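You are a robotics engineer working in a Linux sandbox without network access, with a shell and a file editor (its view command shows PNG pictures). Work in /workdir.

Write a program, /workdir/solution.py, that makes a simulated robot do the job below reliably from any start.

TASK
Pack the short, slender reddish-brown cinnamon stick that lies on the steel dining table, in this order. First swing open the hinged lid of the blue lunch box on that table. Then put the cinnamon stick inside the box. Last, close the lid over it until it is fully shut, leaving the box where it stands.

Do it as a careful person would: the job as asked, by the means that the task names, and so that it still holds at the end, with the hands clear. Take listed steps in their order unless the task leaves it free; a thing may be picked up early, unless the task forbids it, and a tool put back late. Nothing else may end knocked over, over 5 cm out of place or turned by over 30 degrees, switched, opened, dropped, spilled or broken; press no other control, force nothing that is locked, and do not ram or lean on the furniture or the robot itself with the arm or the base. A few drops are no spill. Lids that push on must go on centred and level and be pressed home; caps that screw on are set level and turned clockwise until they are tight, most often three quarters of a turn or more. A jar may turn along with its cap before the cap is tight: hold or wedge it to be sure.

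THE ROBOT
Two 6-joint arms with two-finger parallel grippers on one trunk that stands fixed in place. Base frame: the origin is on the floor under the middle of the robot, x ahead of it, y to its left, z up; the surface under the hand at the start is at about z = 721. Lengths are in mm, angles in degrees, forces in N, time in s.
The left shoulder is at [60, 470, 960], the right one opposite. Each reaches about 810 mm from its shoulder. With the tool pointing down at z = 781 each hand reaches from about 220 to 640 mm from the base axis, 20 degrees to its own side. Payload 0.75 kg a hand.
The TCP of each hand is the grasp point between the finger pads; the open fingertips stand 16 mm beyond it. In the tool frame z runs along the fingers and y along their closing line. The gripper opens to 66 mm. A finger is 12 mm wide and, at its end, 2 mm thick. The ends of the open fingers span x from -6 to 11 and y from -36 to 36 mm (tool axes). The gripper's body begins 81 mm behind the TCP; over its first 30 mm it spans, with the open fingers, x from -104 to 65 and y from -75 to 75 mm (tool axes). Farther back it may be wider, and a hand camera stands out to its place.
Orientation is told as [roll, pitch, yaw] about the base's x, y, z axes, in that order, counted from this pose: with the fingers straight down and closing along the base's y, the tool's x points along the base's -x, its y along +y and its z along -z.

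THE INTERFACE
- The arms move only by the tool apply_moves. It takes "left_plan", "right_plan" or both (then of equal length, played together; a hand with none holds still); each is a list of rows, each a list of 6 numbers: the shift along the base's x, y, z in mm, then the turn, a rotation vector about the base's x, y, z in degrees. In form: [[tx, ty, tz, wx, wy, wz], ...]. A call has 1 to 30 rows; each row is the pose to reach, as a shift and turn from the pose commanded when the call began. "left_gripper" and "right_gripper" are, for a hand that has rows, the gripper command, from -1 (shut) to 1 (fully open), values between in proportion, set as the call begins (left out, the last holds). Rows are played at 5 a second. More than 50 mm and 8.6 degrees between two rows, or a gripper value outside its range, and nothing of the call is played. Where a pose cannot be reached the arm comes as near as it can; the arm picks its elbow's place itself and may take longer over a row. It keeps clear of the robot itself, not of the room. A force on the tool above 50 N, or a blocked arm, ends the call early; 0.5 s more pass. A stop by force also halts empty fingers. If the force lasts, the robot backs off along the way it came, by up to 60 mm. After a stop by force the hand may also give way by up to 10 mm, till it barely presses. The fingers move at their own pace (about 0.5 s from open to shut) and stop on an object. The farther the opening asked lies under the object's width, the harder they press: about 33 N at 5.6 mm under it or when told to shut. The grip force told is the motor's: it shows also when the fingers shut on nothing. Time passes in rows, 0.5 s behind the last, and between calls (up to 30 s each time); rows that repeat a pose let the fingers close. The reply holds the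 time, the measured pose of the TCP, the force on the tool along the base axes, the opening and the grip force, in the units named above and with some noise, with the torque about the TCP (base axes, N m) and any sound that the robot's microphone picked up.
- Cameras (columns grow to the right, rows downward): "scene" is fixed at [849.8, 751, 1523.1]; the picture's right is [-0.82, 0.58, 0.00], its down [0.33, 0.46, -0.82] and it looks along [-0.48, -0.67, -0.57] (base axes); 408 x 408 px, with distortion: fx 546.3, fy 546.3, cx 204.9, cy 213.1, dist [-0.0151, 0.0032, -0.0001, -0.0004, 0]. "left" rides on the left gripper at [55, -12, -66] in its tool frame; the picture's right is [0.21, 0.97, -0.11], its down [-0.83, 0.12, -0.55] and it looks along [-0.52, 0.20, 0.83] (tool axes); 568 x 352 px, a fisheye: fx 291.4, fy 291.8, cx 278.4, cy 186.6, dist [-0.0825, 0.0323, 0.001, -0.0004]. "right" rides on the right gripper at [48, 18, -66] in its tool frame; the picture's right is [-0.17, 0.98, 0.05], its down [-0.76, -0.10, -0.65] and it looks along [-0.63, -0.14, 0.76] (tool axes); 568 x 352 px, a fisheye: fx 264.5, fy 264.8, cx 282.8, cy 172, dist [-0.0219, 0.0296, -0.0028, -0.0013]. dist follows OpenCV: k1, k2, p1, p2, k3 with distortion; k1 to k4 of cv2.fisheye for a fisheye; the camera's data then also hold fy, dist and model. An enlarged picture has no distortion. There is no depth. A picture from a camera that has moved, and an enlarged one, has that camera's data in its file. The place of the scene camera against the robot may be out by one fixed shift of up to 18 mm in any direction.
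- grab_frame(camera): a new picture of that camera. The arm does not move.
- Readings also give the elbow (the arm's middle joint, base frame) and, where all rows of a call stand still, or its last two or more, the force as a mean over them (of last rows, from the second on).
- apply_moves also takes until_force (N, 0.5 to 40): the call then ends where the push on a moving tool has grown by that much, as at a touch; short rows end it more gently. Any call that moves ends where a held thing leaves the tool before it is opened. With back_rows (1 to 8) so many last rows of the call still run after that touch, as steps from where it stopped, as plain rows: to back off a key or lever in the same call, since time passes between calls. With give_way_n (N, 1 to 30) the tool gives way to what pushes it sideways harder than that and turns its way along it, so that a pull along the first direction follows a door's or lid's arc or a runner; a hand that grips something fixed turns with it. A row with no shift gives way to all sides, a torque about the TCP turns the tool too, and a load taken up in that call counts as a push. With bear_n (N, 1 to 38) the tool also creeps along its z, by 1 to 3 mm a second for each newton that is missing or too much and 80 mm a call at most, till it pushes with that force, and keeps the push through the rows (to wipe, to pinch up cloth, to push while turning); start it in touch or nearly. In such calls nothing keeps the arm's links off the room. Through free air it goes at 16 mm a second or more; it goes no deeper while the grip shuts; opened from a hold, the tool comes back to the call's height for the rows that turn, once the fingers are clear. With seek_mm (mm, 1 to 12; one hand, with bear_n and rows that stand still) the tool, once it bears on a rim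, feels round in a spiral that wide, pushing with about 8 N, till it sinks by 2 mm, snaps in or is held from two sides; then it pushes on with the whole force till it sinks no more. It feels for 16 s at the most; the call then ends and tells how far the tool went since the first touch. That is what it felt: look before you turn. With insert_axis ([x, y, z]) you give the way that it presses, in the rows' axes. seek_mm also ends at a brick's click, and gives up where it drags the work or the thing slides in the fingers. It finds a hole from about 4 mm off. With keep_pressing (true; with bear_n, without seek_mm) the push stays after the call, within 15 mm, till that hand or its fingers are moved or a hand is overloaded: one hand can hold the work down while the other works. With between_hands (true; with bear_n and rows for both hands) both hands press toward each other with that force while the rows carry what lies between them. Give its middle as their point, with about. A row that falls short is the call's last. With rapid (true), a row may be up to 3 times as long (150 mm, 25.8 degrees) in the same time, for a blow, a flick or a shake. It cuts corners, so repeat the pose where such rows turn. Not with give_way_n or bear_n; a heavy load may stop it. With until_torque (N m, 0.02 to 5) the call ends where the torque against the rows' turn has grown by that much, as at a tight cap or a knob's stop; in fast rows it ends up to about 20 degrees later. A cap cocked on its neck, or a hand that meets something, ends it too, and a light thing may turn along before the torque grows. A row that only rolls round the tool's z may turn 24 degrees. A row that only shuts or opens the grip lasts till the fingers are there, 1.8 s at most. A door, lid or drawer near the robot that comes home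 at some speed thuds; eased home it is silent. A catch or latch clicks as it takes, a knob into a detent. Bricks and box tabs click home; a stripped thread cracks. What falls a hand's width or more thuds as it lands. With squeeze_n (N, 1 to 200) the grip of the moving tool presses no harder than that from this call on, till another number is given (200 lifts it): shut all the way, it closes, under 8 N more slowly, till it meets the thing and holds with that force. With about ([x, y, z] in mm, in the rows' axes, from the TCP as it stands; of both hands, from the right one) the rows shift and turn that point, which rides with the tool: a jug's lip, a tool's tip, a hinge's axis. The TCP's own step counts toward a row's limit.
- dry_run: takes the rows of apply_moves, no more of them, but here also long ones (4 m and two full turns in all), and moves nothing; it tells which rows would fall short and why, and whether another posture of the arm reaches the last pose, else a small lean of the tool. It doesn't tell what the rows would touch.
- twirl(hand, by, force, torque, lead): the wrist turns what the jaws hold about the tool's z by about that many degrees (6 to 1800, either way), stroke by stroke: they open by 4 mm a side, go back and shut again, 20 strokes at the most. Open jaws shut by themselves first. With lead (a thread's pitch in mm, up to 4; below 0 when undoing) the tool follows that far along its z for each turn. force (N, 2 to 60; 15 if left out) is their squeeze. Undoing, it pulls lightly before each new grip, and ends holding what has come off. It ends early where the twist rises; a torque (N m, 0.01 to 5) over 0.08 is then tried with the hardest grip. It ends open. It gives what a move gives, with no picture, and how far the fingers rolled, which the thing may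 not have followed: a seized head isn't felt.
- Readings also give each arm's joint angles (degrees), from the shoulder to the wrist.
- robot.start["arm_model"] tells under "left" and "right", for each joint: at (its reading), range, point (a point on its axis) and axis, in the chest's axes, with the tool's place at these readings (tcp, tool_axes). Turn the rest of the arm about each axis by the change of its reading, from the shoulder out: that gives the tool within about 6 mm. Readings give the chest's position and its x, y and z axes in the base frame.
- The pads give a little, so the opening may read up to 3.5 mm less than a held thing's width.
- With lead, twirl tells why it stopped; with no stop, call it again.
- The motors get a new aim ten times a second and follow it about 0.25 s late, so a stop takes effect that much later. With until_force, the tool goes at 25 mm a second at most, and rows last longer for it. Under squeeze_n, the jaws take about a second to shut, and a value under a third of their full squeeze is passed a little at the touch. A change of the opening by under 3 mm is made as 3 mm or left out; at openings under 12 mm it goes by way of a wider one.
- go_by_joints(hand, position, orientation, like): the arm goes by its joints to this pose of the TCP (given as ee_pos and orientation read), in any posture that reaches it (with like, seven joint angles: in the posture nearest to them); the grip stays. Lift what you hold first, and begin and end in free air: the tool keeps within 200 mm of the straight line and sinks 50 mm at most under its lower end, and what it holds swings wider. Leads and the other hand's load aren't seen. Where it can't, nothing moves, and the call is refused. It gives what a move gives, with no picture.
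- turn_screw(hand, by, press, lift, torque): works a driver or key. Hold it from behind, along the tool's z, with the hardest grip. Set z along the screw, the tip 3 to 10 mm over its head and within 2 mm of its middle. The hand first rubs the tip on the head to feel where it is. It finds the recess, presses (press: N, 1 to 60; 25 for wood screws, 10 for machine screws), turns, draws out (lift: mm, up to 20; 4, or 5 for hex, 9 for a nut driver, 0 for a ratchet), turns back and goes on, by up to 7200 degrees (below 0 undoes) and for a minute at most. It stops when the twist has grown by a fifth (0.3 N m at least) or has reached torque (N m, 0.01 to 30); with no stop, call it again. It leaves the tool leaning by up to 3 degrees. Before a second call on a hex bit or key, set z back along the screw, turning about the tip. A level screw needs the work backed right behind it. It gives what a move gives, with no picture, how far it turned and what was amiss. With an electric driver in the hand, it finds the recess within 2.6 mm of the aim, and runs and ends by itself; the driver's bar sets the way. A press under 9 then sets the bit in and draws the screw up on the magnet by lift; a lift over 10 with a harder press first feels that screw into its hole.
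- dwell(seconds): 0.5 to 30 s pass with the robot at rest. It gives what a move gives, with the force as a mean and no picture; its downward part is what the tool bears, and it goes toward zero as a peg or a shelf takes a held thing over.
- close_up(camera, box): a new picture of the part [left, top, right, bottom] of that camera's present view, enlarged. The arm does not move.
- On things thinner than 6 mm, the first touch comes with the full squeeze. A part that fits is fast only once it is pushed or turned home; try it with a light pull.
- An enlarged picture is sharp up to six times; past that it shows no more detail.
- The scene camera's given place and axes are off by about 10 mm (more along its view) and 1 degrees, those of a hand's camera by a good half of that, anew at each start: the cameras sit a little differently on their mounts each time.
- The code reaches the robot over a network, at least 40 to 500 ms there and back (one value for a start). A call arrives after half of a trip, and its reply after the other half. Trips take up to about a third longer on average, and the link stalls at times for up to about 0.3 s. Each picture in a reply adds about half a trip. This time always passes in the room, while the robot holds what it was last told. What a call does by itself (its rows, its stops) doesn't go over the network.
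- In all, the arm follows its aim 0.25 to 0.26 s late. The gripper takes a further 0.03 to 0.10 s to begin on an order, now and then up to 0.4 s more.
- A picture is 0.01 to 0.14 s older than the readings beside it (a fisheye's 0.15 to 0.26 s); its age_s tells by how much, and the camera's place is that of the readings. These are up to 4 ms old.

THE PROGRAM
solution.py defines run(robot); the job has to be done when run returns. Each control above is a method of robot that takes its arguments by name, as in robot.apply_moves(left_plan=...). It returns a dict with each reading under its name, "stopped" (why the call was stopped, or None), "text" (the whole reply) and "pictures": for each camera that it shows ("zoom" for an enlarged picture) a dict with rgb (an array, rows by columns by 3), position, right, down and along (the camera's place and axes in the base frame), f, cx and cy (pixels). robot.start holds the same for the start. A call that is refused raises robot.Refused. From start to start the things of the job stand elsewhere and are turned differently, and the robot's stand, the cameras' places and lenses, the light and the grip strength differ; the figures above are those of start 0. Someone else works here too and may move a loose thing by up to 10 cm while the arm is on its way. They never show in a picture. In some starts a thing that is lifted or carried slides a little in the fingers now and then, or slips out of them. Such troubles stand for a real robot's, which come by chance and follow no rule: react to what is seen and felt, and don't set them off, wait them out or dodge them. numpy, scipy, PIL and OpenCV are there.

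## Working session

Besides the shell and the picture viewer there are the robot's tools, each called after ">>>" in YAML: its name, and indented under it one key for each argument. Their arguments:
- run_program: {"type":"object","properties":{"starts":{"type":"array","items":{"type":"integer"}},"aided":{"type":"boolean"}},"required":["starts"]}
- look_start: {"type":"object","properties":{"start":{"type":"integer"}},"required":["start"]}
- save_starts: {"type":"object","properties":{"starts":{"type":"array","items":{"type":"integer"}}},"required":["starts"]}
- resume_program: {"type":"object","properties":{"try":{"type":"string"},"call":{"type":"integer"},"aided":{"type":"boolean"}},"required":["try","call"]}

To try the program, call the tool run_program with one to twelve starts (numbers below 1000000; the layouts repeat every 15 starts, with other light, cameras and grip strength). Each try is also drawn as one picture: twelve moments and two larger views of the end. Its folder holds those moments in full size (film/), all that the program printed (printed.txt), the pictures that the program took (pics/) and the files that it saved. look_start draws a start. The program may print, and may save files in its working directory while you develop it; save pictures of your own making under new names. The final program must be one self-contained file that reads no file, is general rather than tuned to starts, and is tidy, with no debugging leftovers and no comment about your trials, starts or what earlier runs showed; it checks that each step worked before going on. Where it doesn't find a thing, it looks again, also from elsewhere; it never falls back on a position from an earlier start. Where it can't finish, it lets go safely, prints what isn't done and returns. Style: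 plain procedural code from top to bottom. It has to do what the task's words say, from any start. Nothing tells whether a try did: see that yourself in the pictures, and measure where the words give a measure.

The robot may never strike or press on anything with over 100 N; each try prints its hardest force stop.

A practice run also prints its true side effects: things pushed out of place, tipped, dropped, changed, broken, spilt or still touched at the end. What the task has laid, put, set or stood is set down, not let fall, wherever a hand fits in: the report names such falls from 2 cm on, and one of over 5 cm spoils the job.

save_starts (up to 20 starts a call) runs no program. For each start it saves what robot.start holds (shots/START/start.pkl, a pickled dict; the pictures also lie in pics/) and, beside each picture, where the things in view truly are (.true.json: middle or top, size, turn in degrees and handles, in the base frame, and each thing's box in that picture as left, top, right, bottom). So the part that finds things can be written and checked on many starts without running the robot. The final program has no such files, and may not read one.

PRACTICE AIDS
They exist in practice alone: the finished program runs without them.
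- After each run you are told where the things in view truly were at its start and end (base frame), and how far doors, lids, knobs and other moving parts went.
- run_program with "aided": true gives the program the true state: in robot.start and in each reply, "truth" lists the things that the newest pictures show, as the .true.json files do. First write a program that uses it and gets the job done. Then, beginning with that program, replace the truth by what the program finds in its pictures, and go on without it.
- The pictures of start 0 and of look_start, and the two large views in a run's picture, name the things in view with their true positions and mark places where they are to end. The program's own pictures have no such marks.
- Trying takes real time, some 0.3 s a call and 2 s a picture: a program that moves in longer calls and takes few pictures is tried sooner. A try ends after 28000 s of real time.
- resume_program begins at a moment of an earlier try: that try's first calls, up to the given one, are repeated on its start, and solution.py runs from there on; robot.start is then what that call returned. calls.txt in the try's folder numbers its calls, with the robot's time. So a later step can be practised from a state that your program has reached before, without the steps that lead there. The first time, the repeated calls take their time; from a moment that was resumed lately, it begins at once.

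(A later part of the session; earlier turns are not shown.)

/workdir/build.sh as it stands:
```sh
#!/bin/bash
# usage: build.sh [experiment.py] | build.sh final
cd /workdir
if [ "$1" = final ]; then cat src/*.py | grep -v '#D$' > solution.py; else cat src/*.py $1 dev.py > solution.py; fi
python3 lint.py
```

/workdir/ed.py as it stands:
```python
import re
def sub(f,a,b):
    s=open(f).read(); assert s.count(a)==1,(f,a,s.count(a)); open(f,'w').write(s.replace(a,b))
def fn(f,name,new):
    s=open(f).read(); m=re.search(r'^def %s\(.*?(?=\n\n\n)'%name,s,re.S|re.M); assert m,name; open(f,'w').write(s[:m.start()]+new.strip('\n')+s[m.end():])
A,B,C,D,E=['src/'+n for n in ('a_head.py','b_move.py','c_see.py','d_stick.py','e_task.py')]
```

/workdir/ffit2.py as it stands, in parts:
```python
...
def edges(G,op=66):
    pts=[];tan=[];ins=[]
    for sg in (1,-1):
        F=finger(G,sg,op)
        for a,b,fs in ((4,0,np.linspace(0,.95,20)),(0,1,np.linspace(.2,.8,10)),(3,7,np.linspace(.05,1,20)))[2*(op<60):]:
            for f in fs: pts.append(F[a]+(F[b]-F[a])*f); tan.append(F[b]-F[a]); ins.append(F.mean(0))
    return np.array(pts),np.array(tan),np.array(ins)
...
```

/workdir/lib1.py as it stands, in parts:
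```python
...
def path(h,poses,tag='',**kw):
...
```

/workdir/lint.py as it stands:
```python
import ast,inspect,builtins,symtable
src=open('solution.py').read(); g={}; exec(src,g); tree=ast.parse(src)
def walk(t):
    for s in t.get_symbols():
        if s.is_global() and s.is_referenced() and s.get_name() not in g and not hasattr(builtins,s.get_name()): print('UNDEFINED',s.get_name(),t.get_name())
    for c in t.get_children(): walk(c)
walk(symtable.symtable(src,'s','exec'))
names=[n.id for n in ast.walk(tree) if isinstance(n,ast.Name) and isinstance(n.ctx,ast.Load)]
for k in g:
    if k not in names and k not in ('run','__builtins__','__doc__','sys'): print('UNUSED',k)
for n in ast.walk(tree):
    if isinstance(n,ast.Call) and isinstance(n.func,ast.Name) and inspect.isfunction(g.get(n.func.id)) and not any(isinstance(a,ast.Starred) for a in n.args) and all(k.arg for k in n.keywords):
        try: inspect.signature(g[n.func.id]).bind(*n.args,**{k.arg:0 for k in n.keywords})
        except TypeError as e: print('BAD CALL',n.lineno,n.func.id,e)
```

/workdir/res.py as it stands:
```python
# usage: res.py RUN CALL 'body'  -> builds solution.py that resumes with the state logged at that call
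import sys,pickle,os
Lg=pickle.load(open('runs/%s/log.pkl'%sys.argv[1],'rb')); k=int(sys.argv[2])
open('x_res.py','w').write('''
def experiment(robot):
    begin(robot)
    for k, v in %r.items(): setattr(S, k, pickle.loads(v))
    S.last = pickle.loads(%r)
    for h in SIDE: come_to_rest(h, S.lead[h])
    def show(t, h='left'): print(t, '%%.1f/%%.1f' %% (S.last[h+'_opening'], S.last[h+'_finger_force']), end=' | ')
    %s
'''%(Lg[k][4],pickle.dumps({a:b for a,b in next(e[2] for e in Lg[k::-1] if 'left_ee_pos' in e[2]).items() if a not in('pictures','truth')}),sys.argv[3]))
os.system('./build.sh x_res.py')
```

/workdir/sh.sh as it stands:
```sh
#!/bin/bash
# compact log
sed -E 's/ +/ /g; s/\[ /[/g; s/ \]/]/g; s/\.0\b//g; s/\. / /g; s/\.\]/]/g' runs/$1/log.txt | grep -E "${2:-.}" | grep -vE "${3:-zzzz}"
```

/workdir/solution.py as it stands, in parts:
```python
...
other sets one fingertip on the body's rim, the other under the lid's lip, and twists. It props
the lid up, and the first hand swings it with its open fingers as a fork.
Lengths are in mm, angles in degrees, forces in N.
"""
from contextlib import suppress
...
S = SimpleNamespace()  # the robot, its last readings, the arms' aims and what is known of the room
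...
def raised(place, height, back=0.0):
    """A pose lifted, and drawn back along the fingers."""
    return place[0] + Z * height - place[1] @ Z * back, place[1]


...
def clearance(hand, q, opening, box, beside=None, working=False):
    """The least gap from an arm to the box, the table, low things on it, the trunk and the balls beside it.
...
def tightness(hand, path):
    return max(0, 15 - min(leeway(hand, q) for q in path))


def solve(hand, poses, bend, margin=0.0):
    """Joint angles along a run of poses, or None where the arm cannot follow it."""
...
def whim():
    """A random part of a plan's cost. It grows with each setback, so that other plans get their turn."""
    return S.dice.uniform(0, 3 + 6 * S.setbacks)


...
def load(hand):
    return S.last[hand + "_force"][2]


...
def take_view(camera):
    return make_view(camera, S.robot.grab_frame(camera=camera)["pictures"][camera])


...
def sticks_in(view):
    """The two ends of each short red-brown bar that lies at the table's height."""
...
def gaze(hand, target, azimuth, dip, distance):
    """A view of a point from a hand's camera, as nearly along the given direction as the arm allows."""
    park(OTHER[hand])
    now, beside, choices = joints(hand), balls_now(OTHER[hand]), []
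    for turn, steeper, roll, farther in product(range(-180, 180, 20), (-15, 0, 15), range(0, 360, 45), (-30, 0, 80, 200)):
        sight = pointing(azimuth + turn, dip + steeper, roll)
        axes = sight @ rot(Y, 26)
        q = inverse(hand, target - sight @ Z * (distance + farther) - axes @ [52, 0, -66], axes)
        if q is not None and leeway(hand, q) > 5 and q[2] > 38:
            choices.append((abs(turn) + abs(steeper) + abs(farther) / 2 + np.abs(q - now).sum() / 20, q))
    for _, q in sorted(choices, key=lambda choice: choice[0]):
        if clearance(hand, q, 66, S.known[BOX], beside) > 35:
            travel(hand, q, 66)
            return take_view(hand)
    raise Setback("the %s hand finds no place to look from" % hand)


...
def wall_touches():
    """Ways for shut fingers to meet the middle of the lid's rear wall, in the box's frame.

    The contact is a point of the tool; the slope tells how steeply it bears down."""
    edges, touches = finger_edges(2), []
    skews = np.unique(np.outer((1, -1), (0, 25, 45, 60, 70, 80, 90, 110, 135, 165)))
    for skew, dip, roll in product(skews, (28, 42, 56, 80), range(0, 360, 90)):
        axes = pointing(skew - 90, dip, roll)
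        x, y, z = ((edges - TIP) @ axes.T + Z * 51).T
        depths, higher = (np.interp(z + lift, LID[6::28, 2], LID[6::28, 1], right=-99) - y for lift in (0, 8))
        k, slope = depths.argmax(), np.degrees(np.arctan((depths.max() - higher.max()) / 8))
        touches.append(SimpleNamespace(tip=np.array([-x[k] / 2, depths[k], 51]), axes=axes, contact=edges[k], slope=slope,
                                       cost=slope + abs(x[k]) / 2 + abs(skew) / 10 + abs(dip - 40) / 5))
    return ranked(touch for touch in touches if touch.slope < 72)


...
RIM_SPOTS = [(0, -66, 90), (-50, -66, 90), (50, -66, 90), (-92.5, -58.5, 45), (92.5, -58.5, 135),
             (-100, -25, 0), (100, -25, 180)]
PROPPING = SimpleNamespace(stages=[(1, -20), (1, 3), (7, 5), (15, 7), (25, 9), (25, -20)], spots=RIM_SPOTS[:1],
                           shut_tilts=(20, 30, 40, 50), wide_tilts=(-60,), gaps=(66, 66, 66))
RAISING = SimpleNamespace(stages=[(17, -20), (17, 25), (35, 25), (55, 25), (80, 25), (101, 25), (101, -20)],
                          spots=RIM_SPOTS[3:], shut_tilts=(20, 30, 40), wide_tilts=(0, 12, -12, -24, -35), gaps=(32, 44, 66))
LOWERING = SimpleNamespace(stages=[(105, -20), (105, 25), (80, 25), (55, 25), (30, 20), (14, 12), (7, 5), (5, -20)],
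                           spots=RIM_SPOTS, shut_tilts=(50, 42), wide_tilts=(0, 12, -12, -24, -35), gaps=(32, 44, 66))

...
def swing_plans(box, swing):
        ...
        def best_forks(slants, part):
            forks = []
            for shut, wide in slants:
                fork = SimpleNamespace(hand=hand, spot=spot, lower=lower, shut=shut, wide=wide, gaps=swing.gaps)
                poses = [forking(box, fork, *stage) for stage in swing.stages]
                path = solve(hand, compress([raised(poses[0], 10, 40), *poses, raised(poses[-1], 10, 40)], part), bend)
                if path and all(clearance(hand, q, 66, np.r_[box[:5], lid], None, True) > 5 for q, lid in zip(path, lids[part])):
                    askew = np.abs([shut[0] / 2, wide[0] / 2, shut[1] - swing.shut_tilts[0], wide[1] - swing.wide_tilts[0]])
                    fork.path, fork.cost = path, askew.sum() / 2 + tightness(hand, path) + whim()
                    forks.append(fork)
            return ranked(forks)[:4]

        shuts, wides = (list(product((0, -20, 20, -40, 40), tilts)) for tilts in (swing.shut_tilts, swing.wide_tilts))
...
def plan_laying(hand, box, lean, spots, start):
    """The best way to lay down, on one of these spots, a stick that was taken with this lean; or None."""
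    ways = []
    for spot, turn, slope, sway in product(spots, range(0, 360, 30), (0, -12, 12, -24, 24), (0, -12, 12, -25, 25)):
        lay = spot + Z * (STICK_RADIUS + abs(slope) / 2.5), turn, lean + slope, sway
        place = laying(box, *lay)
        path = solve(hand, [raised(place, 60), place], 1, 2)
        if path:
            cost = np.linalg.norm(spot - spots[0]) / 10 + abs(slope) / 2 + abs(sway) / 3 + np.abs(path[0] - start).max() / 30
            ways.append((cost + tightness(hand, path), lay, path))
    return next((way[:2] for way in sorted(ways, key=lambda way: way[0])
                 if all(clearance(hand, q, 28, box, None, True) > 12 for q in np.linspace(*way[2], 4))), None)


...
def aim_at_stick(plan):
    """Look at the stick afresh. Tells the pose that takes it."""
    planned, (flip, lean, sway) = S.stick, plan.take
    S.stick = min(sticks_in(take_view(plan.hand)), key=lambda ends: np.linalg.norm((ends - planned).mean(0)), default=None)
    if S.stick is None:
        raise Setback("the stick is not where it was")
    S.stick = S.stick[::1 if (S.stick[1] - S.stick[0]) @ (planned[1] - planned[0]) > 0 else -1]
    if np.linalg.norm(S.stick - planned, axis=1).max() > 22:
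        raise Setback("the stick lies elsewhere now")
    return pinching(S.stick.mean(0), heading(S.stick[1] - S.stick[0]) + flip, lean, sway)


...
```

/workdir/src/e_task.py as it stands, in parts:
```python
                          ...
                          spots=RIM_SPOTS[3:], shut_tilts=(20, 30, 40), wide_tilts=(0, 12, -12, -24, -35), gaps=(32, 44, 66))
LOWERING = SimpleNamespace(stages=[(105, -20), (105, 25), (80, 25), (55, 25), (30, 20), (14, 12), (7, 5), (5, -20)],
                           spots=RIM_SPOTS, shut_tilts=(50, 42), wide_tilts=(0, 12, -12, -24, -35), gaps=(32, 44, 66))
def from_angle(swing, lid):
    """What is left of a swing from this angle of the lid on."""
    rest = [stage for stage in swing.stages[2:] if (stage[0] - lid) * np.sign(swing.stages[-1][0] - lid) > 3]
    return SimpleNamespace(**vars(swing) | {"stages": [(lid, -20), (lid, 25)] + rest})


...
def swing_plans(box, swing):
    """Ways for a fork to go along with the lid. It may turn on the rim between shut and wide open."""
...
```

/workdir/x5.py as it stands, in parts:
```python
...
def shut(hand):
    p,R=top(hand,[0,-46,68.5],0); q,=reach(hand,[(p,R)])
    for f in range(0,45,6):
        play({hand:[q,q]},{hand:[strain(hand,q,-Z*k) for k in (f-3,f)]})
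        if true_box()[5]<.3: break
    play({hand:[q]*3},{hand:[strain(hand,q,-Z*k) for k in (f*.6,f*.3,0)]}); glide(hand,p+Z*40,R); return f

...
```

```bash
cd /workdir && python3 - <<'EOF'
import sys; sys.path.insert(0,'/workdir')
from ed import *
sub(A,'''the lid up, and the first hand swings it with its open fingers as a fork.
Lengths are in mm, angles in degrees, forces in N.
''','''the lid up, and the first hand swings it with its open fingers as a fork. Where the arms cannot
get at both sides of the box, it is slid a little aside for the work, and back afterwards.

Every step looks first and is repeated until the cameras show that its work is done.
Lengths are in mm, angles in degrees, forces in N.
''')
sub(E,'''    for turn, steeper, roll, farther in product(range(-180, 180, 20), (-15, 0, 15), range(0, 360, 45), (-30, 0, 80, 200)):
''','''    turns, rolls = range(-180, 180, 20), range(0, 360, 45)
    for turn, steeper, roll, farther in product(turns, (-15, 0, 15), rolls, (-30, 0, 80, 200)):
''')
sub(E,'''        touches.append(SimpleNamespace(tip=np.array([-x[k] / 2, depths[k], 51]), axes=axes, contact=edges[k], slope=slope,
                                       cost=slope + abs(x[k]) / 2 + abs(skew) / 10 + abs(dip - 40) / 5))
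''','''        tip, cost = np.array([-x[k] / 2, depths[k], 51]), slope + abs(x[k]) / 2 + abs(skew) / 10 + abs(dip - 40) / 5
        touches.append(SimpleNamespace(cost=cost, tip=tip, axes=axes, contact=edges[k], slope=slope))
''')
sub(E,'''                          spots=RIM_SPOTS[3:], shut_tilts=(20, 30, 40), wide_tilts=(0, 12, -12, -24, -35), gaps=(32, 44, 66))
''','''                          spots=RIM_SPOTS[3:], shut_tilts=(20, 30, 40), wide_tilts=WIDE_TILTS, gaps=FORK_GAPS)
''')
sub(E,'''shut_tilts=(50, 42), wide_tilts=(0, 12, -12, -24, -35), gaps=(32, 44, 66))''','''shut_tilts=(50, 42), wide_tilts=WIDE_TILTS, gaps=FORK_GAPS)''')
sub(E,'''PROPPING = Simple''','''WIDE_TILTS, FORK_GAPS = (0, 12, -12, -24, -35), (32, 44, 66)
PROPPING = Simple''')
sub(E,'''                path = solve(hand, compress([raised(poses[0], 10, 40), *poses, raised(poses[-1], 10, 40)], part), bend)
                if path and all(clearance(hand, q, 66, np.r_[box[:5], lid], None, True) > 5 for q, lid in zip(path, lids[part])):
                    askew = np.abs([shut[0] / 2, wide[0] / 2, shut[1] - swing.shut_tilts[0], wide[1] - swing.wide_tilts[0]])
                    fork.path, fork.cost = path, askew.sum() / 2 + tightness(hand, path) + whim()
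''','''                path = solve(hand, compress([raised(poses[0], 10, 40), *poses, raised(poses[-1], 10, 40)], part), bend)
                if path and all(clearance(hand, q, 66, np.r_[box[:5], lid], working=True) > 5
                                for q, lid in zip(path, lids[part])):
                    skews = abs(shut[0]) + abs(wide[0])
                    tilts = abs(shut[1] - swing.shut_tilts[0]) + abs(wide[1] - swing.wide_tilts[0])
                    fork.path, fork.cost = path, skews / 4 + tilts / 2 + tightness(hand, path) + whim()
''')
sub(E,'''            cost = np.linalg.norm(spot - spots[0]) / 10 + abs(slope) / 2 + abs(sway) / 3 + np.abs(path[0] - start).max() / 30
            ways.append((cost + tightness(hand, path), lay, path))
''','''            cost = np.linalg.norm(spot - spots[0]) / 10 + abs(slope) / 2 + abs(sway) / 3
            ways.append((cost + np.abs(path[0] - start).max() / 30 + tightness(hand, path), lay, path))
''')
sub(E,'''clearance(hand, q, 28, box, None, True)''','''clearance(hand, q, 28, box, working=True)''')
sub(E,'''    S.stick = min(sticks_in(take_view(plan.hand)), key=lambda ends: np.linalg.norm((ends - planned).mean(0)), default=None)
''','''    seen = sticks_in(take_view(plan.hand))
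    S.stick = min(seen, key=lambda ends: np.linalg.norm((ends - planned).mean(0)), default=None)
''')
EOF
./build.sh final; awk 'length>120' solution.py; ./sh.sh 087_start324 'PLAN the lid|fork_lid|settle/glide|^LID' | cut -c1-120 | grep -A2 "rim {'hand" | cut -c1-130
```

```text
PLAN the lid's rim {'hand': 'right', 'spot': (92.5, -58.5, 135), 'lower': -1, 'shut': (0, 50), 'wide': (0, 0), 'cost': 1
#279 settle/glide r [294 -218 890] e [-0.3 -0.8 -5.2] q [68 0 140 -74 40 -40] d5 -0.37 F [-2 2 5] 65.8 T [433 -107 173 1
#280 settle/glide r [294 -216 900] e [-0.3 0.8 4.3] q [69 -2 141 -74 41 -40] d5 -0.26 F [4 11 -5] 65.8 T [433 -107 173 1
--
PLAN the lid's rim {'hand': 'right', 'spot': (92.5, -58.5, 135), 'lower': 1, 'shut': (-20, 20), 'wide': (0, 0), 'cost': 
#349 settle/glide r [334 -96 908] e [1.4 -0.8 0.6] q [73 30 92 127 -77 -81] d5 -0.28 F [0 4 5] 65.5 T [467 -87 163 74.2]
#350 fork_lid/swing_lid r [364 -110 878] e [-0.8 -1 -1.5] q [69 32 94 124 -72 -79] d5 0.13 F [0 4 5] 65.5 T [467 -87 163
--
PLAN the lid's rim {'hand': 'right', 'spot': (92.5, -58.5, 135), 'lower': -1, 'shut': (20, 50), 'wide': (0, 0), 'cost': 
#386 settle/glide r [310 -174 895] e [-0.2 -1.3 -1.1] q [70 9 126 -65 49 -42] d5 -0.2 F [-1 0 2] 65.5 T [467 -87 163 105
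#387 fork_lid/swing_lid r [343 -174 866] e [0.3 0 0.5] q [65 16 125 -72 44 -37] d5 0.48 F [-7 -9 3] 65.5 T [467 -87 163 
--
PLAN the lid's rim {'hand': 'right', 'spot': (100, -25, 180), 'lower': 1, 'shut': (0, 50), 'wide': (20, 0), 'cost': 8}
#536 settle/glide r [322 -131 858] e [-0.8 -1.1 0.3] q [78 37 106 -72 78 155] d5 0.51 F [-1 0 4] 65.8 T [496 -85 155 105
#537 fork_lid/swing_lid r [361 -145 841] e [-1.9 -1.8 -2.3] q [72 40 106 -77 75 156] d5 -0.43 F [-5 -9 6] 65.8 T [496 -8
--
PLAN the lid's rim {'hand': 'right', 'spot': (92.5, -58.5, 135), 'lower': 1, 'shut': (-20, 50), 'wide': (0, 0), 'cost': 
#560 settle/glide r [372 -167 901] e [0.9 1.5 -0.2] q [57 8 126 -77 30 127] d5 0.26 F [-7 -9 3] 65 T [495 -44 179 105] 0
#561 fork_lid/swing_lid r [402 -162 869] e [-0.8 -0.3 -1.2] q [54 16 123 -86 27 134] d5 -0.05 F [-8 -8 3] 65 T [495 -44 
```

>>> run_program:
  starts: [330,331]

```text
start 330: the program ran to its end; ended at 437 s after 219 calls; force stops 0; side effects: none; picture: runs/088_start330/film.png
truly, at the start (base frame, mm): lunch box lid middle [460.0, 26.0, 785.0], turned to -0.0 degrees (shut 0.0, open 105.0); cinnamon quill middle [290.0, 5.0, 728.0], turned 71.0 degrees; chopstick middle [371.0, 296.0, 724.0], turned 1.0 degrees; chopstick middle [370.0, 310.0, 724.0], turned 1.0 degrees; used rice bowl middle [301.0, 395.0, 748.0], turned -101.0 degrees; lunch box middle [460.0, 28.0, 742.0], turned -6.0 degrees; table drawer middle [357.0, 76.0, 624.0], slid to 0.0 (shut 0.0, open 255.0)
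truly, at the end (base frame, mm): lunch box lid middle [455.0, 31.0, 785.0], turned to -0.0 degrees (shut 0.0, open 105.0); cinnamon quill middle [407.0, 30.0, 732.0], turned 83.0 degrees; chopstick middle [370.0, 310.0, 724.0], turned 1.0 degrees; chopstick middle [371.0, 296.0, 724.0], turned 1.0 degrees
truly, parts that move: lunch box lid turns from 0 (shut) to 105 (open) degrees: -0 at the start, -0 to 105 on the way, -0 at the end; table drawer slides from 0 (shut) to 255 (open) mm: 0 at the start, 0 to 0 on the way, 0 at the end
Done: find the box and the stick
Done: open the lid
Done: lay the stick in the box
Done: shut the lid
Done: leave the box in its place

start 331: the program ran to its end; ended at 564 s after 255 calls; force stops 0; side effects: none; picture: runs/088_start331/film.png
truly, at the start (base frame, mm): lunch box lid middle [508.0, -63.0, 786.0], turned to -0.0 degrees (shut 0.0, open 105.0); cinnamon quill middle [262.0, 42.0, 729.0], turned -127.0 degrees; chopstick middle [429.0, 109.0, 726.0], turned -4.0 degrees; chopstick middle [412.0, 176.0, 726.0], turned 10.0 degrees; used rice bowl middle [417.0, 265.0, 749.0], turned -94.0 degrees; lunch box middle [508.0, -65.0, 743.0], turned -178.0 degrees; table drawer middle [351.0, 112.0, 626.0], slid to 0.0 (shut 0.0, open 255.0)
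truly, at the end (base frame, mm): lunch box lid middle [509.0, -62.0, 786.0], turned to -0.0 degrees (shut 0.0, open 105.0); cinnamon quill middle [460.0, -59.0, 733.0], turned 91.0 degrees; used rice bowl middle [417.0, 265.0, 749.0], turned -94.0 degrees; chopstick middle [412.0, 176.0, 726.0], turned 10.0 degrees; chopstick middle [429.0, 109.0, 726.0], turned -4.0 degrees
truly, parts that move: lunch box lid turns from 0 (shut) to 105 (open) degrees: -0 at the start, -0 to 105 on the way, -0 at the end; table drawer slides from 0 (shut) to 255 (open) mm: 0 at the start, 0 to 0 on the way, 0 at the end
Done: find the box and the stick
Done: open the lid
Done: lay the stick in the box
Done: shut the lid
Done: leave the box in its place
```

```bash
cd /workdir && cp solution.py /tmp/final_v1.py && ./sh.sh 087_start324 | grep -B4 "rim {'hand" | grep -E '^#|^LID' | cut -c1-40 | tr '\n' ';'; echo; ./sh.sh 055_start325 | grep -B4 "rim {'hand" | grep -E '^#|^LID' | cut -c1-40 | tr '\n' ';'; python3 - <<'EOF'
import pickle
L=pickle.load(open('/workdir/runs/087_start324/log.pkl','rb'))
print([(i,L[i][0][:5]) for i in list(range(268,281))+list(range(526,537))])
EOF
```

```text
#271 park/travel l [334 342 1063] e [4.3;#272 gaze/travel r [324 -53 974] e [-0.9;#273 gaze/travel r [282 3 943] e [-1.6 -;#338 gaze/travel l [504 84 1000] e [4.3 ;#339 gaze/travel l [445 94 911] e [-3.6 ;LID 75.95 74.2;#376 gaze/travel l [444 88 935] e [-2.3 ;#377 gaze/travel l [493 72 890] e [-1 -0;LID 103.13 105;#527 gaze/travel l [521 84 914] e [-1.4 ;#528 gaze/travel l [545 74 892] e [-2.4 ;LID 103.65 105;#552 gaze/travel l [456 109 912] e [1.3 ;#553 gaze/travel l [437 119 913] e [-0.6;LID 104.84 105;
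#188 gaze/travel r [477 -238 944] e [3.2;#189 gaze/travel r [465 -248 933] e [-0.;LID 106.36 105;#213 gaze/travel r [461 -288 947] e [1.5;LID 105.42 105;[(268, 'apply'), (269, 'apply'), (270, 'grab_'), (271, 'apply'), (272, 'apply'), (273, 'apply'), (274, 'grab_'), (275, 'apply'), (276, 'apply'), (277, 'apply'), (278, 'grab_'), (279, 'apply'), (280, 'apply'), (526, 'apply'), (527, 'apply'), (528, 'apply'), (529, 'grab_'), (530, 'apply'), (531, 'apply'), (532, 'apply'), (533, 'apply'), (534, 'apply'), (535, 'grab_'), (536, 'apply')]
```

```bash
cd /workdir && python3 res.py 087_start324 274 "LOWERING.stages[:]=[(105, -20), (105, 32), (80, 21), (55, 21), (30, 17), (14, 10), (7, 4), (5, -20)]; fork_lid(LOWERING); note('LID')"
```

```text
UNUSED experiment
```

>>> resume_program:
  try: "087_start324"
  call: 274
  aided: true

```text
start 324: the program ran to its end; ended at 665 s after 15 calls; force stops 0; side effects: lunch box was pushed out of place; picture: runs/089_start324/film.png
truly, at the start (base frame, mm): lunch box lid middle [484.0, -107.0, 781.0], turned to -0.0 degrees (shut 0.0, open 105.0); cinnamon quill middle [312.0, 36.0, 723.0], turned -109.0 degrees; chopstick middle [494.0, 153.0, 720.0], turned 22.0 degrees; lunch box middle [484.0, -109.0, 738.0], turned 167.0 degrees; chopstick middle [520.0, 218.0, 720.0], turned 3.0 degrees; used rice bowl middle [529.0, 317.0, 744.0], turned -55.0 degrees; table drawer middle [393.0, 78.0, 620.0], slid to 0.0 (shut 0.0, open 255.0)
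truly, at the end (base frame, mm): lunch box lid middle [419.0, -86.0, 784.0], turned to 2.6 degrees (shut 0.0, open 105.0); cinnamon quill middle [366.0, -6.0, 723.0], turned -106.0 degrees; lunch box middle [419.0, -87.0, 738.0], turned 168.0 degrees; table drawer middle [393.0, 78.0, 620.0], slid to 0.0 (shut 0.0, open 255.0); chopstick middle [494.0, 153.0, 720.0], turned 22.0 degrees; chopstick middle [520.0, 218.0, 720.0], turned 3.0 degrees; used rice bowl middle [529.0, 317.0, 744.0], turned -55.0 degrees
truly, parts that move: lunch box lid turns from 0 (shut) to 105 (open) degrees: -0 at the start, -0 to 105 on the way, 2.6 at the end; table drawer slides from 0 (shut) to 255 (open) mm: 0 at the start, 0 to 0 on the way, 0 at the end
```

```bash
cd /workdir && R=$(ls runs | tail -1); echo $R; ./sh.sh $R 'PLAN|fork_lid|check' | cut -c1-170; python3 t_jam.py $R
```

```text
089_start324
PLAN the lid's rim {'hand': 'right', 'spot': (92.5, -58.5, 135), 'lower': -1, 'shut': (0, 50), 'wide': (0, 0), 'cost': 3}
check right True 0.87 [-4.3 -0.1 -1.7 0.2 -0.5 -1] [0.3 0.2 -0.3 -0.2 1.2 2]
#8 fork_lid/swing_lid r [332 -212 859] e [-0.2 0.2 -1] q [62 9 138 -88 35 -30] d5 0.03 F [-7 -7 4] 65.8 T [433 -107 173 105] 0 
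#9 fork_lid/swing_lid r [334 -166 874] e [-0.3 -0.6 -1.5] q [66 13 124 -66 42 -67] d5 0.03 F [-3 -12 2] 50.7 T [435 -103 171 92.2] 0 
#10 fork_lid/swing_lid r [344 -120 860] e [-0.3 -0.6 -1.8] q [67 24 108 -53 50 -97] d5 0.26 F [-4 -13 2] 57.7 T [435 -103 171 56.3] 0 
#11 fork_lid/swing_lid r [350 -83 831] e [-1.5 -0.8 -1] q [67 36 89 -41 62 -122] d5 -0.05 F [-7 -14 1] 64.7 T [434 -105 172 28.8] 0 
#12 fork_lid/swing_lid r [353 -65 808] e [1 -0.1 -1.4] q [67 47 73 -35 73 -135] d5 -0.17 F [-8 -19 3] 64.7 T [434 -104 172 13.6] 0 
#13 fork_lid/swing_lid r [352 -59 800] e [0.5 -0.5 -0.3] q [67 51 67 -34 79 -140] d5 0.03 F [-7 -21 2] 64.7 T [431 -101 171 9.3] 0 
#14 fork_lid/swing_lid r [343 -47 814] e [0.5 -0 -1.7] q [68 52 61 -32 84 -142] d5 -0.14 F [-6 -21 1] 64.7 T [420 -90 169 16.3] 0 
089_324 s1.00 105:d33 l  9 u 26 m 0| 92:d26 l 16 u  0 m 4| 56:d22 l -1 u 17 m 4| 29:d15 l -2 u 15 m 2| 14:d12 l -1 u 11 m 3|  9:d12 l -2 u  9 m 6| 16:d13 l -0 u 11 m21
```

```bash
cd /workdir && python3 - <<'EOF'
import cv2,numpy as np,pickle
L=pickle.load(open('runs/089_start324/log.pkl','rb'))
p=[e[2]['pictures']['right']['rgb'] for e in L if e[0]=='grab_frame'][0]
im=(255*(p/255.)**.55).astype(np.uint8)[100:352]
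cv2.imwrite('pics/a.png',cv2.resize(im[...,::-1],None,fx=2,fy=2,interpolation=cv2.INTER_CUBIC))
print([ (e[0],list(e[2].get('pictures',{}))) for e in L])
EOF
ls runs/089_start324/film
```

```text
[('start', ['right']), ('apply_moves', []), ('apply_moves', []), ('apply_moves', []), ('grab_frame', ['right']), ('apply_moves', []), ('apply_moves', []), ('apply_moves', []), ('apply_moves', []), ('apply_moves', []), ('apply_moves', []), ('apply_moves', []), ('apply_moves', []), ('apply_moves', []), ('apply_moves', []), ('apply_moves', [])]
00_0s.png
01_24s.png
02_53s.png
03_94s.png
04_127s.png
05_160s.png
06_208s.png
07_261s.png
08_327s.png
09_435s.png
10_539s.png
11_665s.png
```

View /workdir/pics/a.png

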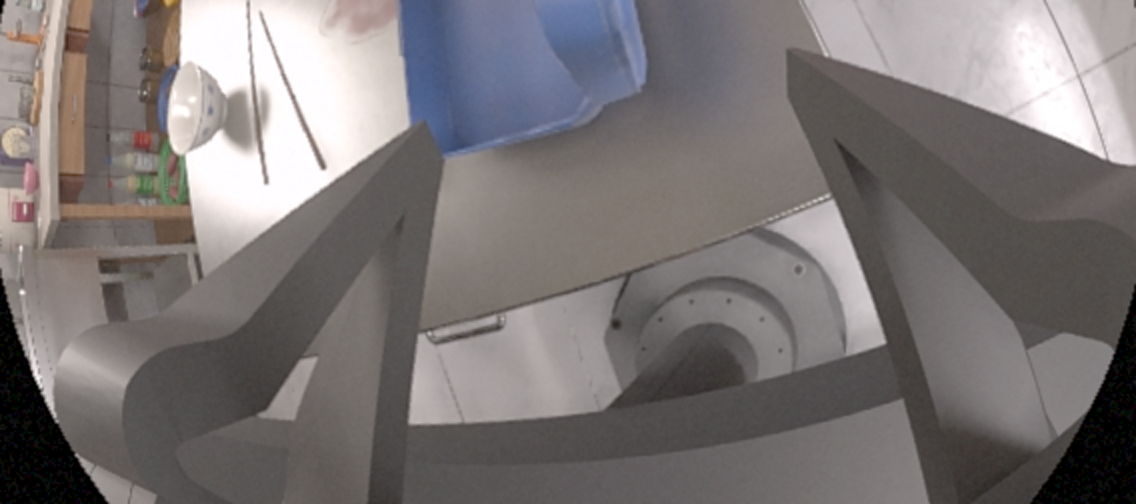

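```bash
cd /workdir && python3 res.py 087_start324 274 "LOWERING.stages[:]=[(105, -20), (105, 32), (80, 21), (55, 21), (30, 17), (14, 10), (7, 4), (5, -20)]
    swing = LOWERING
    fork = cheapest(swing_plans(S.known[BOX], swing), \"the lid's rim\")
    park(OTHER[fork.hand])
    box = approach(fork.hand, fork.path[0])
    settle(fork.hand, *forking(box, fork, *swing.stages[0]))
    def fork_lid(st): swing_lid(box, fork, st)
    fork_lid(swing.stages[:-1])
    for tilt, d in ((54, 0), (58, -5), (62, -10), (66, -15), (70, -20)):
        fork.shut = (0, tilt)
        glide(fork.hand, *forking(box, fork, 5, d), 3)
    glide(fork.hand, *raised(pose(fork.hand), 10, 40))
    note('LID')"
```

```text
UNUSED experiment
```

>>> resume_program:
  try: "087_start324"
  call: 274
  aided: true

```text
start 324: the program ran to its end; ended at 668 s after 19 calls; force stops 0; side effects: none; picture: runs/090_start324/film.png
truly, at the start (base frame, mm): lunch box lid middle [484.0, -107.0, 781.0], turned to -0.0 degrees (shut 0.0, open 105.0); cinnamon quill middle [312.0, 36.0, 723.0], turned -109.0 degrees; chopstick middle [494.0, 153.0, 720.0], turned 22.0 degrees; lunch box middle [484.0, -109.0, 738.0], turned 167.0 degrees; chopstick middle [520.0, 218.0, 720.0], turned 3.0 degrees; used rice bowl middle [529.0, 317.0, 744.0], turned -55.0 degrees; table drawer middle [393.0, 78.0, 620.0], slid to 0.0 (shut 0.0, open 255.0)
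truly, at the end (base frame, mm): lunch box lid middle [435.0, -103.0, 784.0], turned to 2.6 degrees (shut 0.0, open 105.0); cinnamon quill middle [365.0, -12.0, 723.0], turned -117.0 degrees; lunch box top [435.0, -104.0, 721.0], turned 173.0 degrees; lunch box middle [435.0, -104.0, 738.0], turned 173.0 degrees; table drawer middle [393.0, 78.0, 620.0], slid to 0.0 (shut 0.0, open 255.0); chopstick middle [494.0, 153.0, 720.0], turned 22.0 degrees; chopstick middle [520.0, 218.0, 720.0], turned 3.0 degrees; used rice bowl middle [529.0, 317.0, 744.0], turned -55.0 degrees
truly, parts that move: lunch box lid turns from 0 (shut) to 105 (open) degrees: -0 at the start, -0 to 105 on the way, 2.6 at the end; table drawer slides from 0 (shut) to 255 (open) mm: 0 at the start, 0 to 0 on the way, 0 at the end
```

```bash
cd /workdir && R=$(ls runs | tail -1); echo $R; ./sh.sh $R | tail -10 | sed -E 's/ e \[[^]]*\]//; s/ d5.* T/ T/'
```

```text
090_start324
#12 fork_lid/swing_lid r [353 -65 807] q [67 47 73 -35 74 -135] T [435 -104 172 13.5] 0 
#13 fork_lid/swing_lid r [352 -57 800] q [67 51 66 -34 79 -140] T [435 -104 172 6.2] 0 
#14 experiment/glide r [352 -58 796] q [66 51 66 -30 78 -142] T [435 -104 173 2.6] 0 
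#15 experiment/glide r [351 -57 801] q [65 48 69 -27 75 -143] T [435 -104 173 2.6] 0 
#16 experiment/glide r [351 -57 804] q [63 46 71 -24 72 -146] T [435 -104 173 2.6] 0 
#17 experiment/glide r [353 -58 807] q [62 44 73 -21 68 -148] T [435 -104 173 2.6] 0 
#18 experiment/glide r [353 -59 811] q [61 43 75 -18 66 -150] T [435 -104 173 2.6] 0 
#19 experiment/glide r [344 -50 860] q [62 39 72 -17 73 -152] T [435 -104 173 2.6] 0 
LID
cpu 1.89
```

```bash
cd /workdir && tail -5 runs/089_start324/calls.txt | cut -c1-80; python3 res.py 089_start324 13 "box = S.known[BOX]
    fork = SimpleNamespace(hand='right', spot=(92.5, -58.5, 135), lower=-1, shut=(0, 50), wide=(0, 0), gaps=FORK_GAPS)
    for tilt, d in ((54, 0), (58, -5), (62, -10), (66, -15), (70, -20)):
        fork.shut = (0, tilt)
        glide(fork.hand, *forking(box, fork, 5, d), 3)
    glide(fork.hand, *raised(pose(fork.hand), 10, 40))
    note('LID')"
```

```text
285 655.4 s apply_moves
286 657.7 s apply_moves
287 659.3 s apply_moves
288 662.3 s apply_moves
289 664.7 s apply_moves
UNUSED experiment
```

>>> resume_program:
  try: "089_start324"
  call: 287
  aided: true

```text
start 324: the program ran to its end; ended at 669 s after 6 calls; force stops 0; side effects: lunch box was pushed out of place; picture: runs/091_start324/film.png
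truly, at the start (base frame, mm): lunch box lid middle [484.0, -107.0, 781.0], turned to -0.0 degrees (shut 0.0, open 105.0); cinnamon quill middle [312.0, 36.0, 723.0], turned -109.0 degrees; chopstick middle [494.0, 153.0, 720.0], turned 22.0 degrees; lunch box middle [484.0, -109.0, 738.0], turned 167.0 degrees; chopstick middle [520.0, 218.0, 720.0], turned 3.0 degrees; used rice bowl middle [529.0, 317.0, 744.0], turned -55.0 degrees; table drawer middle [393.0, 78.0, 620.0], slid to 0.0 (shut 0.0, open 255.0)
truly, at the end (base frame, mm): lunch box lid middle [434.0, -88.0, 784.0], turned to 2.6 degrees (shut 0.0, open 105.0); cinnamon quill middle [366.0, -6.0, 723.0], turned -107.0 degrees; lunch box top [434.0, -89.0, 721.0], turned 175.0 degrees; lunch box middle [434.0, -89.0, 738.0], turned 175.0 degrees; table drawer middle [393.0, 78.0, 620.0], slid to 0.0 (shut 0.0, open 255.0); chopstick middle [494.0, 153.0, 720.0], turned 22.0 degrees; chopstick middle [520.0, 218.0, 720.0], turned 3.0 degrees; used rice bowl middle [529.0, 317.0, 744.0], turned -55.0 degrees
truly, parts that move: lunch box lid turns from 0 (shut) to 105 (open) degrees: -0 at the start, -0 to 105 on the way, 2.6 at the end; table drawer slides from 0 (shut) to 255 (open) mm: 0 at the start, 0 to 0 on the way, 0 at the end
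```

```bash
cd /workdir && R=$(ls runs | tail -1); echo $R; ./sh.sh $R | tail -10 | sed -E 's/ e \[[^]]*\]//; s/ d5.* T/ T/'
```

```text
091_start324
#1 experiment/glide r [352 -58 796] q [66 51 66 -30 78 -142] T [429 -100 171 7.7] 0 
#2 experiment/glide r [351 -60 798] q [65 49 69 -27 74 -144] T [428 -100 172 10.1] 0 
#3 experiment/glide r [353 -57 808] q [64 46 71 -25 71 -145] T [430 -92 173 15.6] 0 
#4 experiment/glide r [351 -55 812] q [62 44 73 -21 68 -149] T [434 -88 175 5.9] 0 
#5 experiment/glide r [351 -62 803] q [61 43 76 -18 65 -151] T [434 -89 175 2.6] 0 
#6 experiment/glide r [343 -53 850] q [62 40 72 -17 72 -152] T [434 -89 175 2.6] 0 
LID
cpu 0.05
```

```bash
cd /workdir && cat t_plan.py; cat t_mc.py | head -60
```

```text
import pickle,time,sys,glob
exec(''.join(open(f).read() for f in sorted(glob.glob('src/*.py'))))
def note(*a): pass
def box_err(): return 0
S.known=np.zeros(36); L=pickle.load(open('lay.pkl','rb')); L[12][0][[2,4]]=710,1.1
np.set_printoptions(linewidth=200,suppress=True)
def brief(p): return 0
def true_box(): return np.zeros(6)
S.setbacks=0
from t_plan import *
S.dice=np.random.default_rng(0)
def go(box,goal):
    return cheapest(push_routes(box,goal),'w').push.place+np.r_[rng.normal(0,3,2),0,rng.normal(0,2.5),0,0]
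def layout(k):
    global rng
    rng=np.random.default_rng(k)
    while 1:
        x,y=rng.uniform(340,580),rng.uniform(-220,230)
        if np.hypot(x,y)>590: continue
        box=np.array([x,y,rng.uniform(710,728),heading([x,y])-90+rng.uniform(-95,95),rng.uniform(.97,1.135),0])
        m=np.array([rng.uniform(245,420),rng.uniform(-260,230),box[2]+6]); st=m+np.outer([-28,28],rot(Z,rng.uniform(0,180))@X)
        if box_gap(st,box).min()>50 and np.linalg.norm(m[:2]-box[:2])<300: return box,st
if __name__=='__main__':
  for k in map(int,sys.argv[1:]):
    box,S.stick=layout(k); S.home=box; out=[k,box[[0,1,3]].round(),round(box[4],2),S.stick.mean(0)[:2].round()]; t=time.time()
    try:
        n=0
        while not (any(catch_plans(box)) and within_reach(box)):
            n+=1
            if n>8: raise Setback('LOOP')
            g=roomier_place(box); box=go(box,g); out+=['push',(box-S.home)[[0,1,3]].round()]
        out+=['catch',round(min(p.cost for p in catch_plans(box)))]
        if not packing_plans(np.r_[box[:5],105],S.stick,FLOOR_SPOTS): out+=['handover']
        if not any(press_plans(box,[0,-46,72])): out+=['NOPRESS']
        S.stick=None
        for a in range(8):
            if box_shift(box,S.home)>15+3*a: box=go(box,S.home); out+=['b']
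        out+=[round(box_shift(box,S.home))]
    except Setback as e: out+=['FAIL',e,round(box_shift(box,S.home))]
    print(*out,'t',round(time.time()-t),flush=True)
```

```bash
cd /workdir && python3 - <<'EOF'
import sys; sys.path.insert(0,'/workdir')
from ed import *
sub(E,'[(105, -20), (105, 25), (80, 25), (55, 25), (30, 20), (14, 12), (7, 5), (5, -20)]','[(105, -20), (105, 32), (80, 21), (55, 21), (30, 17), (14, 10), (7, 4), (5, -20)]')
sub(E,'''    return SimpleNamespace(**vars(swing) | {"stages": [(lid, -20), (lid, 25)] + rest})''','''    depth = np.interp(lid, *zip(*sorted(swing.stages[1:-1])))
    return SimpleNamespace(**vars(swing) | {"stages": [(lid, -20), (lid, depth)] + rest})''')
EOF
cat > /tmp/t_cmp.py <<'EOF'
import sys; sys.path.insert(0,'/workdir')
from t_plan import *
OLD=SimpleNamespace(**vars(LOWERING)|{'stages':[(105, -20), (105, 25), (80, 25), (55, 25), (30, 20), (14, 12), (7, 5), (5, -20)]})
for k in range(15):
    box,S.stick=L[k][0],None; out=[k]
    for sw in (OLD,LOWERING):
        S.dice=np.random.default_rng(0); p=swing_plans(box,sw); out+=[(len(p),p and round(min(x.cost for x in p)))]
    print(*out,end=' | ')
EOF
python3 /tmp/t_cmp.py; ./build.sh
```

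```text
0 (52, 6) (52, 6) | 1 (37, 8) (37, 9) | 2 (28, 7) (28, 7) | 3 (24, 19) (26, 19) | 4 (27, 26) (23, 28) | 5 (28, 3) (24, 2) | 6 (59, 6) (60, 6) | 7 (35, 4) (35, 5) | 8 (34, 6) (34, 6) | 9 (51, 6) (50, 6) | 10 (22, 11) (22, 10) | 11 (56, 12) (56, 11) | 12 (30, 8) (30, 8) | 13 (69, 11) (65, 13) | 14 (60, 2) (60, 3) | 
```

>>> run_program:
  starts: [325,324,321,318]
  aided: true

```text
start 325: the program ran to its end; ended at 628 s after 288 calls; force stops 0; side effects: none; picture: runs/092_start325/film.png
truly, at the start (base frame, mm): lunch box lid middle [543.0, -141.0, 797.0], turned to -0.0 degrees (shut 0.0, open 105.0); cinnamon quill middle [419.0, 64.0, 732.0], turned 134.0 degrees; chopstick middle [556.0, 163.0, 729.0], turned 6.0 degrees; chopstick middle [517.0, 262.0, 729.0], turned 1.0 degrees; table drawer middle [419.0, 87.0, 629.0], slid to 0.0 (shut 0.0, open 255.0); lunch box middle [546.0, -139.0, 749.0], turned -48.0 degrees; used rice bowl middle [510.0, 356.0, 752.0], turned -124.0 degrees
truly, at the end (base frame, mm): lunch box lid middle [549.0, -142.0, 797.0], turned to -0.0 degrees (shut 0.0, open 105.0); chopstick middle [517.0, 262.0, 729.0], turned 1.0 degrees; lunch box middle [551.0, -140.0, 749.0], turned -48.0 degrees; chopstick middle [556.0, 163.0, 729.0], turned 6.0 degrees
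truly, parts that move: lunch box lid turns from 0 (shut) to 105 (open) degrees: -0 at the start, -0 to 105 on the way, -0 at the end; table drawer slides from 0 (shut) to 255 (open) mm: 0 at the start, 0 to 0 on the way, 0 at the end
Done: find the box and the stick
Done: open the lid
Done: lay the stick in the box
Done: shut the lid
Done: leave the box in its place

start 324: the program ran to its end; ended at 649 s after 304 calls; force stops 0; side effects: none; picture: runs/092_start324/film.png
truly, at the start (base frame, mm): lunch box lid middle [484.0, -107.0, 781.0], turned to -0.0 degrees (shut 0.0, open 105.0); cinnamon quill middle [312.0, 36.0, 723.0], turned -109.0 degrees; chopstick middle [494.0, 153.0, 720.0], turned 22.0 degrees; lunch box middle [484.0, -109.0, 738.0], turned 167.0 degrees; chopstick middle [520.0, 218.0, 720.0], turned 3.0 degrees; used rice bowl middle [529.0, 317.0, 744.0], turned -55.0 degrees; table drawer middle [393.0, 78.0, 620.0], slid to 0.0 (shut 0.0, open 255.0)
truly, at the end (base frame, mm): lunch box lid middle [494.0, -98.0, 781.0], turned to -0.0 degrees (shut 0.0, open 105.0); used rice bowl middle [529.0, 317.0, 744.0], turned -55.0 degrees; chopstick middle [520.0, 218.0, 720.0], turned 3.0 degrees; chopstick middle [494.0, 153.0, 720.0], turned 22.0 degrees; lunch box middle [493.0, -101.0, 738.0], turned 166.0 degrees
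truly, parts that move: lunch box lid turns from 0 (shut) to 105 (open) degrees: -0 at the start, -0 to 105 on the way, -0 at the end; table drawer slides from 0 (shut) to 255 (open) mm: 0 at the start, 0 to 0 on the way, 0 at the end
Done: find the box and the stick
Done: open the lid
Done: lay the stick in the box
Done: shut the lid
Done: leave the box in its place

start 321: the program ran to its end; ended at 535 s after 236 calls; force stops 0; side effects: none; picture: runs/092_start321/film.png
truly, at the start (base frame, mm): lunch box lid middle [347.0, 107.0, 785.0], turned to -0.0 degrees (shut 0.0, open 105.0); cinnamon quill middle [247.0, -63.0, 728.0], turned -45.0 degrees; lunch box top [349.0, 107.0, 726.0], turned -87.0 degrees; chopstick middle [309.0, 251.0, 726.0], turned 3.0 degrees; chopstick middle [308.0, 265.0, 726.0], turned 3.0 degrees; lunch box middle [349.0, 107.0, 743.0], turned -87.0 degrees; used rice bowl middle [291.0, 376.0, 749.0], turned -93.0 degrees; table drawer middle [360.0, 132.0, 626.0], slid to 0.0 (shut 0.0, open 255.0)
truly, at the end (base frame, mm): lunch box lid middle [348.0, 99.0, 785.0], turned to -0.0 degrees (shut 0.0, open 105.0); cinnamon quill middle [356.0, 100.0, 732.0], turned 97.0 degrees; lunch box top [351.0, 99.0, 726.0], turned -83.0 degrees; used rice bowl middle [291.0, 376.0, 749.0], turned -93.0 degrees; chopstick middle [308.0, 265.0, 726.0], turned 3.0 degrees; chopstick middle [309.0, 251.0, 726.0], turned 3.0 degrees; lunch box middle [351.0, 99.0, 743.0], turned -83.0 degrees
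truly, parts that move: lunch box lid turns from 0 (shut) to 105 (open) degrees: -0 at the start, -0 to 105 on the way, -0 at the end; table drawer slides from 0 (shut) to 255 (open) mm: 0 at the start, 0 to 0 on the way, 0 at the end
Done: find the box and the stick
Done: open the lid
Done: lay the stick in the box
Done: shut the lid
Done: leave the box in its place

start 318: the program ran to its end; ended at 458 s after 217 calls; force stops 0; side effects: cinnamon quill broken; picture: runs/092_start318/film.png
truly, at the start (base frame, mm): lunch box lid middle [576.0, -82.0, 789.0], turned to -0.0 degrees (shut 0.0, open 105.0); cinnamon quill middle [361.0, -259.0, 732.0], turned -6.0 degrees; chopstick middle [416.0, 85.0, 729.0], turned -22.0 degrees; chopstick middle [458.0, 101.0, 729.0], turned -16.0 degrees; used rice bowl middle [453.0, 210.0, 753.0], turned -39.0 degrees; lunch box middle [577.0, -80.0, 746.0], turned -27.0 degrees; table drawer middle [415.0, 40.0, 629.0], slid to 0.0 (shut 0.0, open 255.0)
truly, at the end (base frame, mm): lunch box lid middle [580.0, -75.0, 789.0], turned to -0.0 degrees (shut 0.0, open 105.0); cinnamon quill middle [533.0, -67.0, 733.0], turned 36.0 degrees; lunch box top [581.0, -73.0, 730.0], turned -26.0 degrees; used rice bowl middle [453.0, 210.0, 753.0], turned -39.0 degrees; chopstick middle [416.0, 85.0, 729.0], turned -22.0 degrees; chopstick middle [458.0, 101.0, 729.0], turned -16.0 degrees
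truly, parts that move: lunch box lid turns from 0 (shut) to 105 (open) degrees: -0 at the start, -0 to 105 on the way, -0 at the end; table drawer slides from 0 (shut) to 255 (open) mm: 0 at the start, 0 to 0 on the way, 0 at the end
Done: find the box and the stick
Done: open the lid
Done: lay the stick in the box
Done: shut the lid
Done: leave the box in its place
```

```bash
cd /workdir && python3 t_jam.py $(ls runs | tail -4); for r in $(ls runs | tail -4); do ./sh.sh $r 'SETBACK|thud|GOAL|PRESS' | cut -c1-150; done
```

```text
092_318 s0.96 105:d33 l  6 u 31 m 0| 91:d29 l 21 u -2 m 0| 56:d18 l  1 u 18 m 0| 31:d18 l  2 u 15 m 2| 14:d10 l  2 u 16 m 2|  8:d 8 l  2 u 16 m 2|  2:d-17 l  9 u 29 m 2
092_321 s0.96 105:d31 l  8 u 28 m 0| 94:d26 l 12 u -1 m 4| 59:d20 l -0 u 15 m 4| 28:d11 l -1 u 18 m 3| 13:d 7 l -1 u 13 m 1|  5:d 1 l -1 u 15 m 1|  3:d-25 l 14 u 36 m 1
092_324 s1.00 105:d32 l  9 u 27 m 0| 92:d26 l 19 u -2 m 3| 56:d22 l  0 u 16 m 3| 28:d16 l -1 u 14 m 1| 14:d12 l -1 u 11 m 3|  9:d11 l -1 u  9 m 6| 17:d13 l -0 u 11 m21
092_325 s1.11 105:d32 l  8 u 25 m 0| 89:d26 l  9 u  0 m 0| 54:d19 l  2 u 10 m 0| 30:d14 l  2 u  9 m 2| 14:d11 l  3 u  4 m 3| 11:d11 l  3 u  1 m 2| 14:d10 l  4 u  1 m14
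092_325 s1.11 105:d32 l  8 u 23 m 0| 89:d25 l 11 u -1 m 0| 53:d20 l  0 u 12 m 1| 27:d15 l  1 u  9 m 1| 14:d11 l  1 u  5 m 1| 10:d11 l  1 u  2 m 3| 13:d10 l  1 u  1 m16
092_325 s1.11 105:d33 l  6 u 24 m 0| 87:d26 l 16 u -1 m 1| 54:d20 l  1 u 12 m 1| 31:d14 l  0 u 12 m 1| 12:d 6 l  1 u  9 m 3|  3:d-7 l  1 u 17 m 3|  3:d-22 l 15 u 25 m 3
PRESS 4
GOAL [59.9 3.3 -12] 2 30 [58.4 -2.2 -11.1] (0, 80, 180, -1, 8)
PRESS 4
GOAL [-73 10.5 14.3] 0 -30 [-73.1 5.1 13.9] (70, 56, 270, 0, 8)
GOAL [-38.7 9.1 11.3] 1 -32 [-39.2 6 8] (-90, 56, 270, 10, 23)
GOAL [11.9 -3.3 12.1] 3 -32 [17.6 -3.6 3.6] (0, 56, 0, 0, 8)
GOAL [-7.2 1 8] 1 -32 [-10.7 1.6 2.2] (-90, 56, 270, 10, 23)
PRESS 32
GOAL [77.5 -29.9 1.2] 3 0 [81.5 -20.5 0] (0, 56, 0, 0, 8)
PRESS 32
GOAL [40.3 -2 18.6] 1 -16 [11.4 -24.7 2.8] (0, 56, 0, 0, 8)
GOAL [29.3 22.2 16.2] 2 -60 [33.7 22.3 15.2] (25, 42, 0, 0, 8)
```

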